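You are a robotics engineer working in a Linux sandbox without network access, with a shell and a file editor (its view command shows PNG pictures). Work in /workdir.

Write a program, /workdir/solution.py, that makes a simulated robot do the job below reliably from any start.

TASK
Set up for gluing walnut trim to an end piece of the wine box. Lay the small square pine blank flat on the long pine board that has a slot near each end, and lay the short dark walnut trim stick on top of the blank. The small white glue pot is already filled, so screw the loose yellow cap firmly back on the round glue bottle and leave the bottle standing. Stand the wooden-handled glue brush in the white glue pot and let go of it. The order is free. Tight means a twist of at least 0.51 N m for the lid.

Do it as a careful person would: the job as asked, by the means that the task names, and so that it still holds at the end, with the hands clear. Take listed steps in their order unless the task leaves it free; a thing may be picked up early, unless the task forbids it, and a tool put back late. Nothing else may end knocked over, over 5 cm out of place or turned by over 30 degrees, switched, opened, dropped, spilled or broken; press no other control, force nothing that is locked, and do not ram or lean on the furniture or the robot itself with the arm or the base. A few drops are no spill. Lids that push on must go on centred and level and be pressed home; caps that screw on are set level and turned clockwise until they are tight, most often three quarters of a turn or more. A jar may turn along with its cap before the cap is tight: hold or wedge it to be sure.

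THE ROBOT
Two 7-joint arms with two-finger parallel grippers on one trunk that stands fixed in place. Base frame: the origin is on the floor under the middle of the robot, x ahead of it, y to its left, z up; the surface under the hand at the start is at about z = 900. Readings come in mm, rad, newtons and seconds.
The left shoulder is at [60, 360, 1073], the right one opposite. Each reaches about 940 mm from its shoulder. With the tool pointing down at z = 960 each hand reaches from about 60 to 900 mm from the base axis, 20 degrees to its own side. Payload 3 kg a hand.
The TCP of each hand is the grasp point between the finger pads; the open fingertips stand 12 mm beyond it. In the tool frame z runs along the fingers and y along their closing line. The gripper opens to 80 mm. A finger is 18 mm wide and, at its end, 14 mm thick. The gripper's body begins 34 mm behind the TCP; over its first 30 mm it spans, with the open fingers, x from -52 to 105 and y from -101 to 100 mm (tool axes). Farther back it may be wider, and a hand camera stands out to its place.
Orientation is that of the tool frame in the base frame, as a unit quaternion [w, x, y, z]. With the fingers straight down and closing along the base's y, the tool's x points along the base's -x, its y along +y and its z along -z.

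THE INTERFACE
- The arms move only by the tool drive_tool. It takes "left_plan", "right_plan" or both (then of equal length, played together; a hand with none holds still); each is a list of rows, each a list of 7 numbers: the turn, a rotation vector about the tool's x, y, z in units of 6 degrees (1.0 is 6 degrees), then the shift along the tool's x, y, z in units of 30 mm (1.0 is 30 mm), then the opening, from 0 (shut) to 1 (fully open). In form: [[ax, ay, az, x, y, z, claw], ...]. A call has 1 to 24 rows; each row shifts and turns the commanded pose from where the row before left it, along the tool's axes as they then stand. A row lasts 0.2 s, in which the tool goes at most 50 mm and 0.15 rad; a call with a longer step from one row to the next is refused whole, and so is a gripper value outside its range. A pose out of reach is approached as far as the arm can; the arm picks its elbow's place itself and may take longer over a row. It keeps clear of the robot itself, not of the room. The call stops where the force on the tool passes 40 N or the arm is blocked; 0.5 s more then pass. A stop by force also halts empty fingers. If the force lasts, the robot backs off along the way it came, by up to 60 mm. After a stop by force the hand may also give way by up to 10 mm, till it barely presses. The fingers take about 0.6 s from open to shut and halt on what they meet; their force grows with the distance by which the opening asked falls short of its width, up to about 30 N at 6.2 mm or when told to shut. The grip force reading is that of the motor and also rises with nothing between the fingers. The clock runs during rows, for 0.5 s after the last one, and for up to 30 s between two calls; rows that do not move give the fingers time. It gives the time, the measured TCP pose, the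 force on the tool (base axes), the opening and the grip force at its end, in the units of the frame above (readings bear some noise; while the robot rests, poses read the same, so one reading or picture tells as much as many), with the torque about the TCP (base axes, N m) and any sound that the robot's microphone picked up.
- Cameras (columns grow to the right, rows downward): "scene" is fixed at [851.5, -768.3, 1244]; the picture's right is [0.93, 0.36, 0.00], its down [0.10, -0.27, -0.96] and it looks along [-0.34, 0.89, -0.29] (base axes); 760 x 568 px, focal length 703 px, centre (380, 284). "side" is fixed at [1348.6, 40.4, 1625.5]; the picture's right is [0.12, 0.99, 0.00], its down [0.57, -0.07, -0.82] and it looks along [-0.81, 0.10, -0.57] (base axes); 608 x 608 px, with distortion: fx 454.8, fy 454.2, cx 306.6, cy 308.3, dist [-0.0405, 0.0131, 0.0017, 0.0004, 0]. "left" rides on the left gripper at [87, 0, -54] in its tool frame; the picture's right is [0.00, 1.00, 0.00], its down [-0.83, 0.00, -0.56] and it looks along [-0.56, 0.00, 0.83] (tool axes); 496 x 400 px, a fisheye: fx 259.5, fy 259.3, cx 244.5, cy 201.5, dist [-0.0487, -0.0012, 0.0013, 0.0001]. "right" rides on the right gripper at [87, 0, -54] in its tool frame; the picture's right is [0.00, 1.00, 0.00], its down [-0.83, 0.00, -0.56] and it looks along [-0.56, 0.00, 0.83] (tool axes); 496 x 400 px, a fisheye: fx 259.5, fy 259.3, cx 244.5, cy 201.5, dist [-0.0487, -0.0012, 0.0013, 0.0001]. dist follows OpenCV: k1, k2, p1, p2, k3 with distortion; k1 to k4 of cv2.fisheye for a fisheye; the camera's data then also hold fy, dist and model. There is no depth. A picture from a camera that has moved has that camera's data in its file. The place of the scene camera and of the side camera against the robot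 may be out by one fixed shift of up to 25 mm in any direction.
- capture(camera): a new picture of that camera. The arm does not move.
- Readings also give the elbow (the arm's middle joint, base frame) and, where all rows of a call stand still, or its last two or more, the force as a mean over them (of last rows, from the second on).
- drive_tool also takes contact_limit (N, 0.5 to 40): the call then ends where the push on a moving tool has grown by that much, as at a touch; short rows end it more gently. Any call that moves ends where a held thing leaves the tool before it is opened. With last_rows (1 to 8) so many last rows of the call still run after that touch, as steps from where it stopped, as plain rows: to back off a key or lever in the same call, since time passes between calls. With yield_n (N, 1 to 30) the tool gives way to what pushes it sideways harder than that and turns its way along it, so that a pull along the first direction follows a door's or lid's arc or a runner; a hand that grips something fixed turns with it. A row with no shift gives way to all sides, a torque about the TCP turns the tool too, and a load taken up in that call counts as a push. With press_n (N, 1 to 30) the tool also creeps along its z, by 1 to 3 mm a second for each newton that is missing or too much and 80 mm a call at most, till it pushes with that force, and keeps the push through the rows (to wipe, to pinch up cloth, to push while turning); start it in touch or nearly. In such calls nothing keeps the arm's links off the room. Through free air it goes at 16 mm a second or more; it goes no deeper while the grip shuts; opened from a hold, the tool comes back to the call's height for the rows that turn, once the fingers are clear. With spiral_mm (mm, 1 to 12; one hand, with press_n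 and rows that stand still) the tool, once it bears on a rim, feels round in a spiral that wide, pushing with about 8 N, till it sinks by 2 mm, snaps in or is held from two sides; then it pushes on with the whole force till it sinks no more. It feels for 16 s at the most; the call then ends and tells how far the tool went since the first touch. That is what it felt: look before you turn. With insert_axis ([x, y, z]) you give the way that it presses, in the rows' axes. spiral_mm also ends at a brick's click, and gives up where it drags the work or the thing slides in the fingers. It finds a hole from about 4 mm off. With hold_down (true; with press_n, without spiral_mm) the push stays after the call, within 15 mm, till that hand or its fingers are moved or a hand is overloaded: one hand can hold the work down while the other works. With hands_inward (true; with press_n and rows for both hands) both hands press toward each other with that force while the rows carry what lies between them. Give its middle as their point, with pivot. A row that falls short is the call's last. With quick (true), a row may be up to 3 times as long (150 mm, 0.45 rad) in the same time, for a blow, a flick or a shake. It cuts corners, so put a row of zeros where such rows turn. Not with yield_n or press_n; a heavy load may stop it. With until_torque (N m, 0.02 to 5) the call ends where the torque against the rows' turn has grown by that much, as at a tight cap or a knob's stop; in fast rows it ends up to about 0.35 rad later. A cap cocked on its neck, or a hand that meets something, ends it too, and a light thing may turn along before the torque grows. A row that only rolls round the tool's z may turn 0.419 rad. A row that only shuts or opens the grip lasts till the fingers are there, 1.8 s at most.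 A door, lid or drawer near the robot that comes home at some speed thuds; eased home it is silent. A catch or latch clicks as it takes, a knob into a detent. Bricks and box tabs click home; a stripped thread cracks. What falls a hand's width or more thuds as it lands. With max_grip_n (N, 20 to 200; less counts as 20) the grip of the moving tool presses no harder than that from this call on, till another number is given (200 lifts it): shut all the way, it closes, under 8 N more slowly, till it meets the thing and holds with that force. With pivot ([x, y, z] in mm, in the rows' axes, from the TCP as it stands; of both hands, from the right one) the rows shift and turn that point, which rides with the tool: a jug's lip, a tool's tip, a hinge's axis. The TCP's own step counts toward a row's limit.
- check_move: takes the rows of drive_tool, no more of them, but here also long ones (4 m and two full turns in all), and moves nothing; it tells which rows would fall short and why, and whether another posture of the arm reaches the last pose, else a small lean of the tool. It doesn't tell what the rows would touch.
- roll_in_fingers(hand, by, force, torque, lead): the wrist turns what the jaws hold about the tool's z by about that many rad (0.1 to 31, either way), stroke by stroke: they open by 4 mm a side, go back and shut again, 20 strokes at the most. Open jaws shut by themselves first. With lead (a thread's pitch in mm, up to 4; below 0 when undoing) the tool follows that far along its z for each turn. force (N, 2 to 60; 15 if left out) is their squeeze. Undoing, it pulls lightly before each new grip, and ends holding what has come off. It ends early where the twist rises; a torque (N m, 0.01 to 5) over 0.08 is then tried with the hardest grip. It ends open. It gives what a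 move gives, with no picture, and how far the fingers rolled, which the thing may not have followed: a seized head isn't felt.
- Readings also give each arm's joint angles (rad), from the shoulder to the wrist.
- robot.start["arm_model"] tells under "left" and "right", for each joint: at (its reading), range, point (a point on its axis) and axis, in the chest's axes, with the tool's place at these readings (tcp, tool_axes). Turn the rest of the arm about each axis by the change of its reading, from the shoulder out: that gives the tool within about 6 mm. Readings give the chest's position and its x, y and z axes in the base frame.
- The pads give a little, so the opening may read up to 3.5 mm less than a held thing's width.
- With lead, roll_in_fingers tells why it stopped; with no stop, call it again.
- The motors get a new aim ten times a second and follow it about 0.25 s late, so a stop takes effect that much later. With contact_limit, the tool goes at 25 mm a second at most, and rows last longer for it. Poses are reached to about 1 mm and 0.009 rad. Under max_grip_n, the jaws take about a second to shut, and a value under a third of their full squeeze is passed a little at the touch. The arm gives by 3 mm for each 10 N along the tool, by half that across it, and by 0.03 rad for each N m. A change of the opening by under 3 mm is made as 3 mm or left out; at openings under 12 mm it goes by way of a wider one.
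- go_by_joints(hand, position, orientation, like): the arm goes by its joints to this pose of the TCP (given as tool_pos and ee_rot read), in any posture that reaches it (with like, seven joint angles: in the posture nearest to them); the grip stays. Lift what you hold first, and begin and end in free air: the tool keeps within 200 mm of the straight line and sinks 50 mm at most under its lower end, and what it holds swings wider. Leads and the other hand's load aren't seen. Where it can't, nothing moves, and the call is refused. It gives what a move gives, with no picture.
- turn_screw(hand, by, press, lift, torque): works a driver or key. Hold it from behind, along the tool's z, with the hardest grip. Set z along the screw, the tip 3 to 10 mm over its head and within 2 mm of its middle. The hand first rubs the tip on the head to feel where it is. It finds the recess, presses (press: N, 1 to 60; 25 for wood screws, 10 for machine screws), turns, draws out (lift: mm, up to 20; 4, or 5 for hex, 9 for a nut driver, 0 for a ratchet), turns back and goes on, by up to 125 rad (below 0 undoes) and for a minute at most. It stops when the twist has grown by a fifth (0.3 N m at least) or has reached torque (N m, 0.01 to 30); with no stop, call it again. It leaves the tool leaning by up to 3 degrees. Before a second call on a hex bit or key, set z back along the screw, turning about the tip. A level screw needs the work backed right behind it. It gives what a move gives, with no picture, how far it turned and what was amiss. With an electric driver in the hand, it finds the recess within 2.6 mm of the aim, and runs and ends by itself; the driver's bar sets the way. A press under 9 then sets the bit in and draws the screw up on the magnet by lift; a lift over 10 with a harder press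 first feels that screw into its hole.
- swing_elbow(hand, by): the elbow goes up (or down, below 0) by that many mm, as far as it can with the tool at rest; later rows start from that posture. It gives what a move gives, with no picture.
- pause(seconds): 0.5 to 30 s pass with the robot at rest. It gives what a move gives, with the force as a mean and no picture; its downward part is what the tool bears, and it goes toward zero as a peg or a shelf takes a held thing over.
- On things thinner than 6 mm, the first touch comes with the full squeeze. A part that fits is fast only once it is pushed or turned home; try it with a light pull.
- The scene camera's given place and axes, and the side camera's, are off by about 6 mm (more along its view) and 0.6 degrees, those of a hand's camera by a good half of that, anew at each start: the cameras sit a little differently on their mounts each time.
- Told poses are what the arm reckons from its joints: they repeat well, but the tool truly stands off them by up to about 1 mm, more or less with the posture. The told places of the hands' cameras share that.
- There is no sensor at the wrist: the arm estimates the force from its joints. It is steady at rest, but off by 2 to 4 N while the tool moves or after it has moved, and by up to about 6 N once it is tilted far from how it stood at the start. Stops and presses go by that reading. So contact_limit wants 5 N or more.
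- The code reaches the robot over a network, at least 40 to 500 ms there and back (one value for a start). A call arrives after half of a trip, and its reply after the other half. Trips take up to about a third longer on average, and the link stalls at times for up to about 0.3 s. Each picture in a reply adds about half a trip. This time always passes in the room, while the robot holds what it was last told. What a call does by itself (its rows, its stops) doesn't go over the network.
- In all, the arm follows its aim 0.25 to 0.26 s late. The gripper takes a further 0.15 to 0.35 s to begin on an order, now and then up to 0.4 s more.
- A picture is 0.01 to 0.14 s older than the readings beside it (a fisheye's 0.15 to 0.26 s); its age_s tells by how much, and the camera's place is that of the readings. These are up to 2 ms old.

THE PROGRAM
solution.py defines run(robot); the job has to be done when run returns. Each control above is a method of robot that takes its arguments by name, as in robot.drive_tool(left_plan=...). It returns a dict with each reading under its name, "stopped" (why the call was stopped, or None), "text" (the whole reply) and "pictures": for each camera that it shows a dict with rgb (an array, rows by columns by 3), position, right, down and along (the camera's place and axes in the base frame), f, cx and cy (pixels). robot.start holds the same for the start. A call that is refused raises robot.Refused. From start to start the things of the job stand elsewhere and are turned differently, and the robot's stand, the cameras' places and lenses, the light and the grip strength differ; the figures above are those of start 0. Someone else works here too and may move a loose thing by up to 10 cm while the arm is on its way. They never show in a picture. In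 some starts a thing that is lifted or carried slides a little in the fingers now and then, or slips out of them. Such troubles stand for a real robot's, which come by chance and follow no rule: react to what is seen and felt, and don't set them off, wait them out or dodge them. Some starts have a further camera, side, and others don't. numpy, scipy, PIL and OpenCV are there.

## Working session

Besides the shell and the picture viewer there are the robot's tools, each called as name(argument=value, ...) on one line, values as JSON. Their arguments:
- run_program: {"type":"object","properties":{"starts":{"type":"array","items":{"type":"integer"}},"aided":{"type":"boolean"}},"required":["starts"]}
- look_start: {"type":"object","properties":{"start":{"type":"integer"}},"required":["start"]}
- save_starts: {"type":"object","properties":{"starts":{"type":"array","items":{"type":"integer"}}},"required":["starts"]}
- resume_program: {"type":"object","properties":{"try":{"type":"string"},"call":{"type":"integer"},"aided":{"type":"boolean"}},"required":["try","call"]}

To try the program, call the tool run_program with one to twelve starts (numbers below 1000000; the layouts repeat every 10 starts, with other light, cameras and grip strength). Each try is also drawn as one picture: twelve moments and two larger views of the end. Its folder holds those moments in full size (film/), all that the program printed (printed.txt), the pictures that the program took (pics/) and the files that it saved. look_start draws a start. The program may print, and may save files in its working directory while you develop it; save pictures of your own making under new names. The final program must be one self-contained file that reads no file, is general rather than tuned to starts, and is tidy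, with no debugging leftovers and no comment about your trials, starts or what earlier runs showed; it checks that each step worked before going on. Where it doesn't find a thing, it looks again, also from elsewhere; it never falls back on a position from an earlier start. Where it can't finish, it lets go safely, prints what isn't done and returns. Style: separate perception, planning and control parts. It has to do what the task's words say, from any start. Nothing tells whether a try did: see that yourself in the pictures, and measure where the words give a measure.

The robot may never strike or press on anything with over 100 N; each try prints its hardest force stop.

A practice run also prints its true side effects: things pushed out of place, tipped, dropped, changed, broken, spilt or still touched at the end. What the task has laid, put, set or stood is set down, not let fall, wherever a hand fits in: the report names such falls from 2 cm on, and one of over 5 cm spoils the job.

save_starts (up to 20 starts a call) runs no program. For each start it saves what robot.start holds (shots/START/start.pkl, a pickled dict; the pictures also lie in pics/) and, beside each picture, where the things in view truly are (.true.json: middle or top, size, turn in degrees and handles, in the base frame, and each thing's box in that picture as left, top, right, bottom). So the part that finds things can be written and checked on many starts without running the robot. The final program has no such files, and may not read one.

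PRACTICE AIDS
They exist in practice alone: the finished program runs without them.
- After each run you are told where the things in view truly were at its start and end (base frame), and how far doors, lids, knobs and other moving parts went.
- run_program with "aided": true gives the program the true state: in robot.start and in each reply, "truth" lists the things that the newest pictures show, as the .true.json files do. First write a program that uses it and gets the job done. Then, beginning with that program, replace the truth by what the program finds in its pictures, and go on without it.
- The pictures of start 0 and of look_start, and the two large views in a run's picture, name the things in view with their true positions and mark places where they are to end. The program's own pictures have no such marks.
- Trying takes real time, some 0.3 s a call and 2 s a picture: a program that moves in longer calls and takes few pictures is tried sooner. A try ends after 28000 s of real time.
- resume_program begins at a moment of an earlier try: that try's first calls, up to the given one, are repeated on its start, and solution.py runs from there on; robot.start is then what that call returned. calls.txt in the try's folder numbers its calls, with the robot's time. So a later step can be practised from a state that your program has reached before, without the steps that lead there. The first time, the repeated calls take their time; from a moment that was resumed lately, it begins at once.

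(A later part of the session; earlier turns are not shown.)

```bash
cd /workdir/dev; cat p6_ways.py p7_rig.py
```

```text
# ---------------------------------------------------------------- planning: the ways of doing each step

ENTRY = 1160.0
CAP_GRIP, CAP_SEAT = 17.0, 154.5
STROKE, DROOP = 110.0, 14.0
OVERHANG, BITE = 27.0, 18.0


def eye_over(point, yaw, tilt=0.0, distance=0.0):
    """The tool's pose whose camera looks at a point from a distance, `tilt` away from straight down towards `yaw`."""
    pose = Pose.down(np.zeros(3), yaw, 34 - tilt)
    camera = pose @ CAMERA
    return pose.shifted(point - camera.p - camera.R[:, 2] * distance)


def pitched(point, yaw, pitch):
    """A frame whose x points towards `yaw` and dips by `pitch`."""
    return Pose(np.asarray(point, float), turn(UP, yaw) @ turn(SIDEWAYS, pitch))


def load_of(thing, tool):
    """A thing as points in the frame of the tool that holds it."""
    length, width, height = thing.size
    if thing.name in ROUND:
        skin = [heading(angle) * length / 2 + UP * z for angle in range(0, 360, 30)
                for z in np.linspace(0, height, int(height / 25) + 2)]
    else:
        skin = box_skin([-length / 2, -width / 2, 0], [length / 2, width / 2, height], 20)
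    return with_radius(tool.local(thing.frame.carry(skin)), 0)


@dataclass(frozen=True)
class Grip:
    """How the fingers come down on a thing, in the thing's frame."""
    yaw: float
    lean: float
    opening: float
    along: float = 0.0
    cost: float = 0.0

    def pose(self, thing):
        lowest = 1.5 + 12 * np.cos(np.radians(self.lean)) + 9 * abs(np.sin(np.radians(self.lean)))
        height = {"cap": CAP_GRIP, "bottle": 161.0, "capped bottle": 166.0}.get(thing.name, lowest)
        return thing.frame @ Pose.down([self.along, 0, height], self.yaw, self.lean)


def grips(name, leans=(0, -18, 18, -30, 30)):
    if name in ROUND:
        return [Grip(yaw, lean, 60, 0, abs(lean) / 25) for yaw in range(0, 360, 30) for lean in leans]
    return [Grip(yaw, lean, WIDTHS[name] + play, along, abs(lean) / 25 + abs(along) / 25 + (22 - play) / 20)
            for yaw in (0, 180) for lean in leans for play in (22, 11) for along in (0, -25, 25, -45)]


BRUSH_GRIPS = [Grip(yaw, lean, WIDTHS["brush"] + play, along, cost + (22 - play) / 20 + abs(along + 50) / 30)
               for yaw, lean, cost in ((0, -10, 0), (0, 0, 0), (0, -20, 0.6), (180, 10, 0.8), (180, 0, 0.8), (180, 20, 1.4))
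               for play in (22, 11) for along in (-50, -66, -25)]
LOW_CARRY = 14.0


def carries(weight=1.0):
    """Higher and wider ways to carry a thing: ((rise, bulge), cost)."""
    return tuple(((rise, bulge), weight * ((rise - LOW_CARRY) / 100 + abs(bulge) / 200))
                 for rise, bulge in ((50, 0), (LOW_CARRY, 130), (LOW_CARRY, -130), (110, 0), (50, 180), (50, -180), (190, 0)))


def midway(start, end, bulge, height):
    across = np.cross(UP, end - start)
    return at_height((start + end) / 2 + bulge * across / (np.linalg.norm(across) + 1e-6), height)


class Ways:
    """Lists the plans for each step; the planner picks among them."""

    def __init__(self, planner):
        self.planner = planner

    @property
    def things(self):
        return self.planner.space.things

    def entry(self, hand, pose, height=ENTRY):
        """A stop in free air over a pose, drawn in towards the shoulder if it is far out."""
        outward = at_height(pose.p - self.planner.arms[hand].shoulder, 0)
        inward = unit(outward) * max(0, np.linalg.norm(outward) - 620) * 0.5
        return Stop(Pose(at_height(pose.p - inward, max(height, pose.p[2] + 20)), pose.R))

    @staticmethod
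    def surveys(hand, eye, yaw):
        return [Plan(hand, partial(dict, eye=Stop(eye_over(eye, yaw + swing, tilt))), abs(swing) / 60 + tilt / 30)
                for swing in range(-135, 181, 45) for tilt in (0, 15)]

    @staticmethod
    def looks(point, yaw):
        """Ways to look at a point from free air, best towards `yaw`."""
        return [Plan(hand, partial(dict, eye=Stop(eye_over(point, yaw + swing, tilt, 330 / np.cos(np.radians(tilt))))),
                     abs(swing) / 40 + abs(tilt - 22) / 25)
                for hand in HANDS for swing in range(-150, 181, 30) for tilt in (22, 8, 36)]

    def dips(self, hand, side):
        """Ways to bring the hand low over bare bench for a picture, the camera looking to one side of the arm."""
        bench, shoulder, plans = self.planner.space.bench, self.planner.arms[hand].shoulder, []
        spots = bench.grid.points(BENCH)[bench.bare]
        inland = ndimage.distance_transform_edt(bench.bare, bench.grid.cell)[bench.bare]
        costs = np.abs(np.linalg.norm((spots - shoulder)[:, :2], axis=1) - 560) / 2 - np.minimum(inland, 120)
        for rank in range(4):
            spot = spots[costs.argmin()]
            costs[np.linalg.norm(spots - spot, axis=1) < 90] = np.inf
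            for swing, height in itertools.product(range(-60, 61, 30), (100, 170)):
                pose = Pose.down(spot + UP * height, bearing(spot - shoulder) + 90 * side + swing)
                plans.append(Plan(hand, partial(dict, entry=self.entry(hand, pose), low=Stop(pose)),
                                  3 * rank + abs(swing) / 60 + height / 100))
        return plans

    def picking(self, hand, name, grip):
        pose = grip.pose(self.things[name])
        hover = pose.backed(75).shifted(-pose.R[:, 0] * (45 if name in ROUND else 0))
        return {"entry": self.entry(hand, hover), "hover": Stop(hover),
                "above": Stop(pose.backed(30), grip.opening, (name,)), "grip": Stop(pose, grip.opening, (name,))}

    def moving(self, hand, name, grip, place, rise=LOW_CARRY, bulge=0):
        """Picks a thing up and sets it down as `place()` tells."""
        stops = self.picking(hand, name, grip)
        thing, goal, pose = self.things[name], place(), stops["grip"].pose
        in_thing = thing.frame.inverse() @ pose
        held = partial(Stop, opening=WIDTHS[thing.name], touching=(name,), load=load_of(thing, pose))
        height = max(thing.underside()[:, 2].max(), goal.foot[2]) + rise
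        via = pitched(midway(thing.foot, goal.foot, bulge, height), thing.yaw + wrap(goal.yaw - thing.yaw) / 2, 0)
        down = goal.frame @ in_thing
        resting = (name, *supports(self.things, goal))
        return stops | {"lift": held(pose.raised(height - thing.foot[2]), touching=contacts(self.things, thing)),
                        "via": held(via @ in_thing),
                        "over": held(down.raised(height - goal.foot[2])),
                        "set": held(down, touching=resting),
                        "away": Stop(down.backed(50), grip.opening, resting)}

    def moves(self, name, places):
        """Ways to bring a thing to one of the places, each given as (function, cost)."""
        return [Plan(hand, partial(self.moving, hand, name, grip, place), grip.cost + cost, carries(3 if name == "bottle" else 1))
                for hand in HANDS for grip in grips(name) for place, cost in places]

    def spare_places(self, name):
        """Roomy places on the bench for a thing that has to be moved first, in turn handy for both arms and for each."""
        space, thing = self.planner.space, self.things[name]
        spots = space.bench.grid.points(BENCH + 8)[::4, ::4][space.bench.bare[::4, ::4]]
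        with space.supposing(**{name: None}):
            room = np.minimum(space.room(spots[:, None], 0), space.bench.depth(spots) + 20) - thing.size[0] / 2
            from_bottle = self.things["bottle"].distance(spots) if "bottle" in self.things else np.inf
        costs = (np.maximum(70 - room, 0) / 40 + np.maximum(170 - from_bottle, 0) / 40
                 + np.linalg.norm(spots - thing.foot, axis=1) / 400)
        costs[(room < 20) | (space.bench.depth(spots) < 55)] = np.inf
        left, right = (np.maximum(np.abs(np.linalg.norm((spots - arm.shoulder)[:, :2], axis=1) - 520) - 100, 0) / 80
                       for arm in self.planner.arms.values())
        for reach in [left + right, left, right] * 5:
            best = (costs + reach).argmin()
            if costs[best] + reach[best] < 6:
                costs[np.linalg.norm(spots - spots[best], axis=1) < 110] = np.inf
                yield Thing(thing.name, at_height(spots[best], BENCH), thing.yaw)

    def trim_layings(self):
        def on_blank(yaw):
            return Thing("trim", self.things["blank"].top, self.things["blank"].yaw + yaw)

        swing = self.things["blank"].yaw - self.things["trim"].yaw
        return self.moves("trim", [(partial(on_blank, yaw), abs(wrap(swing + yaw)) / 200 + yaw % 90 / 100)
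                                   for yaw in range(0, 360, 45)])

    def standing(self, hand, grip, facing, rise=LOW_CARRY, bulge=0):
        """Picks the brush up by its handle and stands it on its bristles, its upper side towards `facing`."""
        stops = self.picking(hand, "brush", grip)
        brush, pot, pose = self.things["brush"], self.things["pot"], stops["grip"].pose
        tip = brush.frame @ Pose(brush.size * [0.5, 0, 0.5], np.eye(3))
        in_tip = tip.inverse() @ pose
        held = partial(Stop, opening=WIDTHS["brush"], touching=("brush",), load=load_of(brush, pose))
        drooping = np.vstack([load_of(brush, pose.swung(brush.frame.R[:, 1], -angle)) for angle in (0, DROOP)])
        carried = partial(held, load=drooping)
        near = pot.top + UP * 18 + heading(facing) * 70
        start, swing = tip.p + UP * (rise + 10), wrap(facing - brush.yaw)
        via = midway(start, near, bulge, max(start[2], near[2] - 15))
        down = pitched(pot.foot + UP * POT_FLOOR, facing, 90) @ in_tip
        return stops | {"lift": held(pose.raised(rise + 10), touching=contacts(self.things, brush)),
                        "turning": carried(pitched((start + via) / 2, brush.yaw + swing / 2, 15) @ in_tip),
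                        "turned": carried(pitched(via, facing, 45) @ in_tip),
                        "tipped": carried(pitched((via + near) / 2, facing, 80) @ in_tip),
                        "near": held(pitched(near, facing, 90) @ in_tip),
                        "over": held(down.raised(near[2] - pot.foot[2] - POT_FLOOR)),
                        "set": held(down, touching=("brush", "pot")),
                        "away": Stop(down.backed(60), 44, ("brush",))}

    def brush_standings(self):
        if not self.things["brush"].level:
            return []
        outward = {hand: bearing(self.things["pot"].foot - self.planner.arms[hand].shoulder) for hand in HANDS}
        return [Plan(hand, partial(self.standing, hand, grip, facing),
                     grip.cost + abs(wrap(facing - self.things["brush"].yaw)) / 300, carries())
                for hand in HANDS for grip in BRUSH_GRIPS for facing in range(0, 360, 20) if abs(wrap(facing - outward[hand])) > 50]

    def holding(self, hand, yaw, height):
        """Takes the bottle round its body from the side, the camera uppermost."""
        pose = Pose.facing(self.things["bottle"].foot + UP * height, heading(yaw), UP).backed(3)
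        hover = pose.backed(60).raised(190 - height)
        return {"entry": self.entry(hand, hover.backed(20), 1200), "hover": Stop(hover),
                "front": Stop(pose.backed(45), 80, ("bottle",)), "grip": Stop(pose, 80, ("bottle",))}

    def bottle_holdings(self, hands):
        return [Plan(hand, partial(self.holding, hand, yaw, height), (height - 78) / 20)
                for hand in hands for yaw in range(0, 360, 15) for height in (78, 87)]

    def seating(self, yaw, load=NO_LOAD):
        """Seats the cap with the tool towards `yaw` and gives it one stroke."""
        seat = Pose.down(self.things["bottle"].foot + UP * (CAP_SEAT + CAP_GRIP), yaw)
        close = partial(Stop, opening=WIDTHS["cap"], touching=("cap", "bottle", "holder"))
        return {"near": Stop(seat.raised(52).shifted(-seat.R[:, 0] * 50), WIDTHS["cap"], ("cap",), load),
                "over": close(seat.raised(24)), "seat": close(seat), "wound": close(seat.swung(UP, -STROKE))}

    def regripping(self, hand, yaw):
        """Comes to a cap that sits on the neck already."""
        stops = self.seating(yaw)
        hover = stops.pop("near").pose
        return {"entry": self.entry(hand, hover), "hover": Stop(hover)} | stops

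    def regrips(self, hand):
        return [Plan(hand, partial(self.regripping, hand, yaw)) for yaw in range(0, 360, 45)]

    def capping(self, hand, grip, yaw):
        stops = self.picking(hand, "cap", grip)
        cap, pose = self.things["cap"], stops["grip"].pose
        seating = self.seating(yaw, load_of(cap, pose))
        lifted = replace(seating["near"], pose=Pose(at_height(pose.p, seating["near"].pose.p[2]), pose.R))
        return stops | {"lift": replace(lifted, touching=contacts(self.things, cap))} | seating

    def cappings(self, hand):
        return [Plan(hand, partial(self.capping, hand, grip, grip.yaw + swing), abs(swing) / 150)
                for grip in grips("cap", (0,)) for swing in range(-135, 136, 45)]

    def dragging(self, hand, goal, yaw, lean, bulge=0):
        """Slides the blank to a place with two fingertips pressed on it, halting once short of the bench's edge."""
        blank, bench = self.things["blank"], self.planner.space.bench
        inward = bench.front.R[:, 0]
        end = Pose.down(np.zeros(3), yaw, lean)
        end = end.shifted(goal.top + inward * 7 - end.carry([-9 * np.sign(lean), 0, 12]))
        in_blank = goal.frame.inverse() @ end
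        start = blank.frame @ in_blank
        short = goal.frame.shifted(inward * np.clip(min(40, bench.depth(blank.foot)) - bench.depth(goal.foot), 0, None))
        via = pitched(midway(blank.foot, short.p, 0, goal.foot[2]) + inward * bulge, blank.yaw + wrap(goal.yaw - blank.yaw) / 2, 0)
        clear = start.line_to(via @ in_blank, 15 if blank.level else 200, 180)[0]
        pressed = partial(Stop, opening=44, touching=("blank", *supports(self.things, goal)), load=load_of(blank, start))
        leaving = partial(pressed, touching=contacts(self.things, blank))
        return {"entry": self.entry(hand, start.raised(100)), "hover": Stop(start.raised(100)),
                "above": Stop(start.raised(25), 44), "touch": leaving(start), "clear": leaving(clear),
                "via": pressed(via @ in_blank), "short": pressed(short @ in_blank), "end": pressed(end),
                "away": Stop(end.raised(100), 44, ("blank",))}

    def blank_drags(self, goal, cost=0.0):
        far = np.linalg.norm(goal.foot - self.things["blank"].foot) > 60
        detours = (((60,), 0.6), ((130,), 1.3)) if far and self.things["blank"].level else ()
        return [Plan(hand, partial(self.dragging, hand, goal, goal.yaw + yaw, lean), cost + (lean < 0) / 2, detours)
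                for hand in HANDS for yaw in range(0, 360, 30) for lean in (12, -12)]

    def levelling_drags(self):
        """Ways to slide the blank off whatever it leans on."""
        blank, plans = self.things["blank"], []
        for distance, swing in itertools.product((70, 120, 180), (0, -35, 35, -70, 70, -110, 110)):
            foot = at_height(blank.foot + heading(bearing(blank.frame.R[:, 2]) + swing) * distance, BENCH)
            if self.planner.space.bench.depth(foot) > 30:
                plans += self.blank_drags(Thing("blank", foot, blank.yaw), distance / 100 + abs(swing) / 40)
        return plans

    def edge_places(self):
        """Places with the blank jutting over the bench's front edge: (blank, the side that juts out, cost)."""
        blank, front = self.things["blank"], self.planner.space.bench.front
        askew = np.clip(wrap(blank.yaw - bearing(front.R[:, 0]), 90), -32, 32)
        for shift, skew, side in itertools.product(range(-400, 401, 40), (askew, 0, -15, 15, -30, 30), range(4)):
            yaw = bearing(front.R[:, 0]) + skew
            swing = wrap(yaw - 90 * side - blank.yaw)
            middle = front.carry([-OVERHANG + abs(skew) / 15, front.local(blank.foot)[1] + shift, 0])
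            place = Thing("blank", middle + heading(yaw) * blank.size[side % 2] / 2, blank.yaw + swing)
            if abs(swing) <= 55:
                yield place, side, abs(shift) / 200 + abs(swing) / 35 + abs(skew) / 35

    def taking(self, hand, blank, side, roll):
        """Takes the blank by its faces on the side that juts out."""
        inward = heading(blank.yaw + 90 * side)
        middle = (blank.foot + blank.top) / 2
        pose = Pose.facing(middle + inward * (BITE - 12 - blank.size[side % 2] / 2), inward, roll * np.cross(UP, inward))
        if not blank.level or blank.foot[2] > BENCH + 2 or self.planner.space.bench.depth(pose.carry([[-9, 0, 12], [9, 0, 12]])).max() > -2:
            return None
        hover = pose.backed(70).raised(110)
        return {"entry": self.entry(hand, hover, 1200), "hover": Stop(hover),
                "front": Stop(pose.backed(45), 48, ("blank",)), "grip": Stop(pose, 48, ("blank",)),
                "lift": Stop(pose.raised(8), WIDTHS["blank"], ("blank",), load_of(blank, pose))}

    def edge_takings(self):
        return [Plan(hand, partial(self.taking, hand, place, side, roll), cost)
                for place, side, cost in self.edge_places() for hand in HANDS for roll in (1, -1)]

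    def laying(self, hand, side, roll, quarter, rise=LOW_CARRY, bulge=0):
        """Takes the blank, stands its far edge on the board and lets it down on the lower finger."""
        blank, board = self.things["blank"], self.things["board"]
        stops = self.taking(hand, blank, side, roll)
        if stops is None:
            return None
        yaw, length = blank.yaw + 90 * side, blank.size[side % 2]
        edge = pitched(blank.foot + heading(yaw) * length / 2, yaw, 0)
        in_edge = edge.inverse() @ stops["grip"].pose
        facing = board.yaw + 90 * quarter
        rest = board.top + heading(facing) * (length / 2 - 14)
        height = board.top[2] + rise
        carried = {"tipping": (edge.p + UP * 12, yaw, 22), "tipped": (at_height(edge.p, height), yaw, 45),
                   "via": (midway(edge.p, rest, bulge, height), yaw + wrap(facing - yaw) / 2, 45),
                   "over": (at_height(rest, height), facing, 45)}
        stops |= {name: replace(stops["lift"], pose=pitched(*each) @ in_edge) for name, each in carried.items()}
        down = pitched(rest + UP * 0.5, facing, 42) @ in_edge
        stops["set"] = replace(stops["lift"], pose=down, touching=("blank", "board"))
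        slopes = 42 - np.degrees(np.arcsin((80 - WIDTHS["blank"]) / 2 / length)), np.degrees(np.arcsin(22 / length))
        ledge, low_ledge = (pitched(rest, facing, slope).carry([-length, 0, 0]) for slope in slopes)
        steep = down.swung(np.cross(UP, heading(facing)), 20, ledge)
        low = steep.shifted(low_ledge - ledge)
        out = low.shifted(-heading(facing) * 22)
        opened = {"steep": steep, "low": low, "out": out, "away": out.backed(50)}
        return stops | {name: Stop(each, 80, ("blank", "board")) for name, each in opened.items()}

    def blank_layings(self, hands=HANDS, sides=range(4), rolls=(1, -1)):
        blank, board = self.things["blank"], self.things["board"]
        swings = {(side, quarter): abs(wrap(board.yaw + 90 * (quarter - side) - blank.yaw)) for side in sides for quarter in range(4)}
        return [Plan(hand, partial(self.laying, hand, side, roll, quarter), swing / 200, carries(1.5))
                for hand in hands for (side, quarter), swing in swings.items() if swing < 140 for roll in rolls]
# ---------------------------------------------------------------- control

BRISK, CAREFUL, STEADY, SLOW = 32.0, 22.0, 14.0, 5.0


class Rig:
    """The robot's calls, in terms of poses. Paces are in mm for each row."""

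    def __init__(self, robot):
        self.robot, self.readings = robot, dict(robot.start)
        self.claws = {hand: min(1.0, self.width(hand) / 80) for hand in HANDS}
        self.mounts = {hand: Pose(np.zeros(3), np.eye(3)) for hand in HANDS}

    def call(self, control, **arguments):
        try:
            reply = getattr(self.robot, control)(**arguments)
        except self.robot.Refused as refusal:
            raise Trouble(f"{control} was refused: {refusal}") from refusal
        self.readings.update(reply)
        return reply

    def pose(self, hand):
        w, x, y, z = self.readings[hand + "_ee_rot"]
        return Pose(np.array(self.readings[hand + "_tool_pos"], float), Rotation.from_quat([x, y, z, w]).as_matrix())

    def posture(self, hand):
        return np.array(self.readings[hand + "_joint angles"], float)

    def width(self, hand):
        return float(self.readings[hand + "_width"])

    def rows(self, hand, poses):
        rows = []
        for before, after in zip([self.pose(hand)] + poses, poses):
            step = before.inverse() @ after
            spin = Rotation.from_matrix(step.R).as_rotvec() / np.radians(6)
            rows.append([float(value) for value in (*spin, *step.p / 30, self.claws[hand])])
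        return rows

    def drive(self, hand, poses, **options):
        """Runs the tool through closely spaced poses; tells why it was stopped, if it was."""
        rows = self.rows(hand, poses)
        for first in range(0, len(rows), 24):
            stopped = self.call("drive_tool", **{hand + "_plan": rows[first:first + 24]}, **options)["stopped"]
            if stopped:
                return stopped
        return None

    def move(self, hand, goal, pace=BRISK, within=4.0):
        """Goes straight to a pose through free air, and corrects until it is there."""
        for _ in range(4):
            stopped = self.drive(hand, self.pose(hand).line_to(goal, pace, min(8.0, pace / 2)))
            if stopped:
                raise Trouble(f"the {hand} hand was stopped: {stopped}")
            distance, angle = self.pose(hand).gap(goal)
            if distance <= within and angle <= max(within / 2, 0.3):
                return
            pace = min(pace, STEADY)
        if distance > max(within, 2.5) or angle > max(within, 2):
            raise Trouble(f"the {hand} hand fell short by {distance:.0f} mm and {angle:.0f} degrees")

    def jaws(self, hand, opening, rows=1):
        """Sets the opening (0 grips) and gives the width reached."""
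        self.claws[hand] = min(1.0, opening / 80)
        self.drive(hand, [self.pose(hand)] * rows)
        return self.width(hand)

    def swing(self, hand, pose, posture):
        """Goes by the joints to a posture nearby; tells whether the robot agreed to."""
        x, y, z, w = Rotation.from_matrix(pose.R).as_quat().tolist()
        try:
            reply = self.call("go_by_joints", hand=hand, position=pose.p.tolist(), orientation=[w, x, y, z], like=posture.tolist())
        except Trouble:
            return False
        if reply["stopped"]:
            raise Trouble(f"the {hand} arm was stopped: {reply['stopped']}")
        return True

    def press(self, hand, force, rows=6, **options):
        """Creeps along the fingers until they push with this force."""
        return self.drive(hand, [self.pose(hand)] * rows, press_n=force, **options)

    def slide(self, hand, poses, force):
        """Draws the pressing fingers through these poses, as far as they get."""
        way = [self.pose(hand)]
        for pose in poses:
            way += way[-1].line_to(pose, 9, 3)
        self.drive(hand, way[1:] + way[-1:] * 2, press_n=force)

    def lower(self, hand, pose):
        """Sets down what the hand holds; if that has slid in the fingers, it meets its support early."""
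        height = self.pose(hand).p[2] - pose.p[2]
        self.move(hand, pose.raised(np.clip(height, 0, 14)), STEADY, 1.5)
        self.drive(hand, self.pose(hand).line_to(pose, 2.5, 1), contact_limit=12)
        if self.pose(hand).p[2] > pose.p[2] + 11:
            raise Trouble("something is in the way of setting down")

    def borne(self, hand):
        """The upward force on the tool at rest."""
        return self.call("pause", seconds=0.6)[hand + "_mean force"][2]

    def twist(self, hand, count=8):
        """The torque about the vertical on the tool at rest."""
        return float(np.mean([self.call("pause", seconds=0.5)[hand + "_moment"][2] for _ in range(count)]))

    def tighten(self, hand, wanted):
        """Turns clockwise in small steps until the twist, measured at rest, is the one wanted; gives the twist reached."""
        slack, twist = self.twist(hand), 0.0
        for _ in range(4):
            self.drive(hand, [self.pose(hand).swung(UP, -2)])
            twist = max(twist, self.twist(hand) - slack)
            if twist >= wanted:
                break
        return twist

    def touch_down(self, hand, pose, *flights):
        """Lowers what the hand holds through flights of heights over a pose; gives the height at which it is borne, if it is."""
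        for first, *heights in flights:
            self.move(hand, pose.raised(first), SLOW, 0.8)
            free = self.borne(hand)
            for height in heights:
                self.drive(hand, self.pose(hand).line_to(pose.raised(height), 2, 1))
                if self.borne(hand) - free > 3:
                    return self.pose(hand).p[2] - pose.p[2]
        return None

    def ease_open(self, hand):
        """Lets go without a jolt: the pads first only just leave what they hold."""
        width = self.width(hand)
        self.jaws(hand, width + 1.7, 12)
        self.jaws(hand, width + 5, 6)

    def look(self, hand):
        self.call("pause", seconds=0.5)
        return View(hand, self.call("capture", camera=hand)["pictures"][hand], self.width(hand), self.mounts)
```

```bash
cd /workdir/dev; cat p8_worker.py
```

```text
# ---------------------------------------------------------------- the job: moving about and keeping track of things

THINGS = ("board", "bottle", "pot", "cap", "brush", "trim", "blank")


class Mover:
    """Moves the arms along checked ways."""

    def __init__(self, robot):
        self.rig = Rig(robot)
        chest = Pose(np.array(robot.start["chest position"], float), np.array(robot.start["chest axes"], float).T)
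        self.arms = {hand: Arm(robot.start["arm_model"][hand], chest) for hand in HANDS}
        self.planner = Planner(self.arms)
        self.ways = Ways(self.planner)
        self.rests = {hand: self.rest_posture(hand) for hand in HANDS}
        self.held = {}
        self.trails = {hand: [] for hand in HANDS}
        self.openings = {hand: 80.0 for hand in HANDS}

    @property
    def space(self):
        return self.planner.space

    @property
    def things(self):
        return self.space.things

    def rest_posture(self, hand):
        arm = self.arms[hand]
        outward = 50 * np.sign(arm.shoulder[1])
        pose = Pose.down(at_height(arm.shoulder + 380 * heading(outward), 1330), outward)
        return min(arm.postures(pose), key=lambda posture: abs(posture[2]) + abs(posture[4]))

    def body(self, hand):
        return self.planner.body(hand, self.rig.posture(hand))

    def obstacle(self, hand):
        """An arm as it stands in the other's way; a hand that holds something is a thing of its own."""
        return self.body(hand)[:-len(HAND_HULL)] if hand in self.held else self.body(hand)

    def feasible(self, plans, bodies=None):
        """The plans that work, with the other arm at rest unless it holds something or its body is given."""
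        usual = {hand: self.obstacle(hand) if hand in self.held else self.planner.body(hand, self.rests[hand]) for hand in HANDS}
        return self.planner.feasible(plans, {hand: self.rig.posture(hand) for hand in HANDS}, usual | (bodies or {}))

    def best(self, plans, bodies=None):
        return next(self.feasible(plans, bodies), None)

    def passable(self, hand, stops):
        return self.planner.passable(hand, stops, self.rig.posture(hand), self.obstacle(other(hand)))

    def travel(self, hand, goal):
        """Brings the arm to a posture in short hops; tells whether there was a way."""
        arm = self.arms[hand]
        for _ in range(4):
            start = self.rig.posture(hand)
            route = self.planner.route(hand, start, goal, Stop(None, self.rig.width(hand)), self.body(other(hand)))
            if route is None:
                return False
            hops = []
            for a, b in zip([start] + route, route):
                count = int((np.abs(b - a) / [0.7, 0.6, 0.7, 0.7, 1.0, 0.9, 2.0]).max()) + 1
                hops += list(np.linspace(a, b, count + 1)[1:])
            for done, hop in enumerate(hops, 1):
                if not self.rig.swing(hand, arm.pose(hop), hop):
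                    if not self.passable(hand, {"here": Stop(self.rig.pose(hand)), "there": Stop(arm.pose(hop))}):
                        return False
                    self.rig.drive(hand, self.rig.pose(hand).line_to(arm.pose(hop), BRISK, 8))
                if done < len(hops) and np.abs(self.rig.posture(hand) - hop).max() > 0.3:
                    break
            else:
                return self.rig.pose(hand).gap(arm.pose(goal))[0] < 25
        return False

    def rest(self, hand):
        if np.abs(self.rig.posture(hand) - self.rests[hand]).max() > 0.3 and not self.travel(hand, self.rests[hand]):
            raise Trouble(f"the {hand} arm finds no way to its rest")

    def onward(self, plan, after):
        """The rest of a plan from where the arm is and with the things where they are now known to be; None if it fails."""
        stops = plan.draft()
        if stops is None:
            return None
        remaining = dict(itertools.dropwhile(lambda item: item[0] != after, stops.items()))
        remaining[after] = replace(stops[after], pose=self.rig.pose(plan.hand))
        return replace(plan, stops=stops) if self.passable(plan.hand, remaining) else None

    def begin(self, plans):
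        """Brings a hand to the first stop of the first plan that it finds a way to and can go on with."""
        for plan in itertools.islice(plans, 8):
            if other(plan.hand) not in self.held:
                self.rest(other(plan.hand))
            first = next(iter(plan.stops))
            if self.travel(plan.hand, plan.postures[first]) and self.onward(plan, first):
                return plan
        return None

    def go(self, plan, *names, pace=BRISK, within=4.0):
        for name in names:
            self.rig.move(plan.hand, plan[name], pace, within)
            self.trails[plan.hand].append(plan[name])

    def grip(self, hand, name, width):
        self.openings[hand] = self.rig.width(hand)
        reached = self.rig.jaws(hand, 0)
        if abs(reached - width) > 6:
            self.rig.jaws(hand, self.openings[hand])
            raise Trouble(f"the fingers closed to {reached:.0f} mm on the {name}")
        self.held[hand], self.trails[hand] = name, [self.rig.pose(hand)]

    def release(self, hand, opening):
        self.rig.jaws(hand, min(opening, self.rig.width(hand) + 7))
        self.held.pop(hand, None)
        self.rig.jaws(hand, opening)

    def withdraw(self, hand):
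        """Backs the hand out and lifts it into free air."""
        pose, opening = self.rig.pose(hand), self.rig.width(hand)
        top = ENTRY + 40 * (1 + pose.R[2, 2])
        if pose.p[2] < top - 25:
            near = tuple(name for name, thing in self.things.items()
                         if thing.distance(pose.carry(hand_balls(opening)[:, :3])).min() < 4)
            exits = [self.exit_stops(hand, back, top - lower, near) for lower in (0, 30, 60, 90) for back in (30, 0, 70)]
            plan = Plan(hand, None, stops=next((stops for stops in exits if self.passable(hand, stops)), exits[6]))
            self.go(plan, "back", pace=STEADY, within=20)
            self.go(plan, "up", pace=CAREFUL, within=40)
        self.rig.jaws(hand, 80)

    def exit_stops(self, hand, back, height, touching):
        pose = self.rig.pose(hand)
        stop = partial(Stop, opening=self.rig.width(hand), touching=touching)
        return {"here": stop(pose), "back": stop(pose.backed(back)), "up": stop(self.ways.entry(hand, pose.backed(back), height).pose)}


class Watcher(Mover):
    """Finds the things and keeps track of where they are."""

    def __init__(self, robot):
        super().__init__(robot)
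        self.missing, self.doubted = set(THINGS), set()

    def stations(self, shift):
        """Places for survey pictures on a triangular lattice: (hand, eye, yaw)."""
        stations = []
        for row, column in itertools.product(range(-1, 5), range(-6, 7)):
            eye = np.array([50 + 170.0 * row + shift, 200.0 * column + 100 * (row % 2) + shift, SURVEY_HEIGHT])
            hand = "left" if eye[1] >= 0 else "right"
            outward = (eye - self.arms[hand].shoulder)[:2]
            if 260 < np.linalg.norm(outward) < 770 and (row > 0 or abs(eye[1]) > 500):
                yaw = bearing(outward) + (180 if np.linalg.norm(outward) > 600 else 90 * (column % 3 - 1))
                stations.append((hand, eye, yaw))
        return stations

    def visit(self, stations):
        views = []
        for hand in HANDS:
            left = [station[1:] for station in stations if station[0] == hand]
            while left:
                eye, yaw = left.pop(int(np.argmin([np.linalg.norm(eye - self.rig.pose(hand).p) for eye, _ in left])))
                if self.begin(self.feasible(self.ways.surveys(hand, eye, yaw))):
                    views.append(self.rig.look(hand))
        return views

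    @staticmethod
    def overlooks(bench, eye):
        top = bench.grid.points(BENCH)[bench.bare]
        return bench.depth(eye) > -120 and np.linalg.norm((top - eye)[:, :2], axis=1).min() < 220

    def survey(self):
        """Maps the bench outwards from where the hands start, and finds the things on it."""
        starts = [self.rig.pose(hand) for hand in HANDS]
        for hand, pose in zip(HANDS, starts):
            self.rig.move(hand, Pose(at_height(pose.p, 1300), pose.R), within=15)
        stations, views = self.stations(0), []
        due = [n for n, (_, eye, _) in enumerate(stations) if min(np.linalg.norm((eye - pose.p)[:2]) for pose in starts) < 240]
        visited = set()
        while due:
            views += self.visit([stations[n] for n in due])
            visited.update(due)
            calibrate(views, self.rig.mounts)
            bench = map_bench(views)
            due = [n for n, (_, eye, _) in enumerate(stations) if n not in visited and self.overlooks(bench, eye)]
        self.planner.space = Space(bench)
        calibrate(views + self.low_views(), self.rig.mounts)
        found = {}
        for shift in (None, 60, -60):
            views = views if shift is None else self.sweep(shift)
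            for name in (name for name in THINGS if name not in found):
                thing = search(views, name, bench.whole(2.5), found, bench)
                found.update({name: thing} if certain(thing) else {})
            self.missing -= set(found)
            if not self.missing:
                break
        self.planner.space = Space(bench, found)

    def sweep(self, shift):
        """New survey pictures of the whole bench."""
        return self.visit([station for station in self.stations(shift) if self.overlooks(self.space.bench, station[1])])

    def low_views(self):
        """Close pictures of bare bench from opposite sides, which pin down the cameras' places."""
        views = []
        for hand, side in itertools.product(HANDS, (-1, 1)):
            plan = self.begin(self.feasible(self.ways.dips(hand, side)))
            if plan:
                self.go(plan, "low")
                views.append(self.rig.look(hand))
                self.go(plan, "entry")
        return views

    def others(self, name):
        return {each: self.things[each] for each in THINGS if each in self.things and each != name}

    def locate(self, views, name, grid):
        """The best match for a thing: where it was, or else on the grid; several views also show it if it lies tilted."""
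        others = {each: thing for each, thing in self.others(name).items()
                  if thing.name not in OUTLINES or not refuted(fit(views, thing), 0.25)}
        kind, bench = self.things[name].name, self.space.bench
        found = [fit(views, self.things[name])]
        if not plausible(found[0], others, bench):
            found = [Thing(kind, np.zeros(3))]
        if merit(found[0]) < 0.9:
            found.append(search(views, kind, grid, others, bench))
        if len(views) > 1 and kind in TILTS and not any(certain(thing, 0.1) for thing in found):
            found.append(search(views, kind, grid, others, bench, TILTS[kind]))
        return max(found, key=merit)

    def surroundings(self, name, radius):
        return Grid.around(self.things[name].foot, radius, 2.5)

    def views_round(self, point, swing=0):
        views = []
        first = bearing(point - self.arms[HANDS[int(point[1] < 0)]].shoulder) + swing
        for yaw in (first - 120, first, first + 120):
            plan = self.begin(self.feasible(self.ways.looks(point, yaw)))
            views += [self.rig.look(plan.hand)] if plan else []
        return views

    def inspect(self, *names):
        """Looks round the first thing's last place, then from further sides, then over the whole bench, until all are found."""
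        point, views, due = self.things[names[0]].foot, [], list(names)
        for swing in (0, 60, None):
            views += self.sweep(self.planner.random.uniform(-60, 60)) if swing is None else self.views_round(point, swing)
            for name in list(due) * bool(views):
                thing = self.locate(views, name, self.space.bench.whole(2.5) if swing is None else self.surroundings(name, 200))
                if certain(thing):
                    self.things[name] = thing
                    due.remove(name)
            if not due:
                break
        self.missing = self.missing.difference(names).union(due)

    def remeasure(self, hand, name):
        """Finds a thing anew in one picture; tells whether it could."""
        thing = self.locate([self.rig.look(hand)], name, self.surroundings(name, 60))
        if certain(thing):
            self.things[name] = thing
        return certain(thing)

    def watch(self, hand, exactly=None, roughly=None, load=NO_LOAD):
        """Looks once and notes what has been moved. A named thing must still be where it was, and may be measured anew.

        A mere doubt about a thing halts the work only once, since some things are hard to make out from some sides."""
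        view = self.rig.look(hand)
        if len(load):
            view.hide(self.rig.pose(hand).carry(load[:, :3]))
        for name, known in self.others(self.held.get(hand)).items():
            ray, wanted = known.top - view.pose.p, name in (exactly, roughly)
            if known.name not in OUTLINES or not (wanted or np.linalg.norm(ray[:2]) < min(-2.2 * ray[2], 400)):
                continue
            seen = fit([view], known)
            if name == exactly and certain(seen):
                self.things[name] = seen
            if certain(seen) or not refuted(seen, 0.6) or (seen.sighted < 0.65 and not wanted):
                continue
            elsewhere = self.locate([view], name, self.surroundings(name, 140))
            if certain(elsewhere, 0.12):
                self.things[name] = elsewhere
            elif refuted(seen, 0.45) and wanted and (name not in self.doubted or name == exactly and refuted(seen, 0.25)):
                self.doubted.add(name)
            else:
                continue
            if wanted:
                raise Trouble(f"the {name} is not where it was")

    def approach(self, plans, name, measure=True):
        """Brings a hand to the hover stop of a plan, checking by sight on the way that the plan still holds."""
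        plan = self.begin(plans)
        if plan is None:
            raise Trouble(f"no way to the {name} was found")
        self.watch(plan.hand)
        plan = self.renewed(plan, "entry")
        self.go(plan, "hover", within=6)
        self.watch(plan.hand, exactly=name if measure else None)
        return self.renewed(plan, "hover")

    def renewed(self, plan, after):
        plan = self.onward(plan, after)
        if plan is None:
            raise Trouble("the way on is blocked")
        return plan
```

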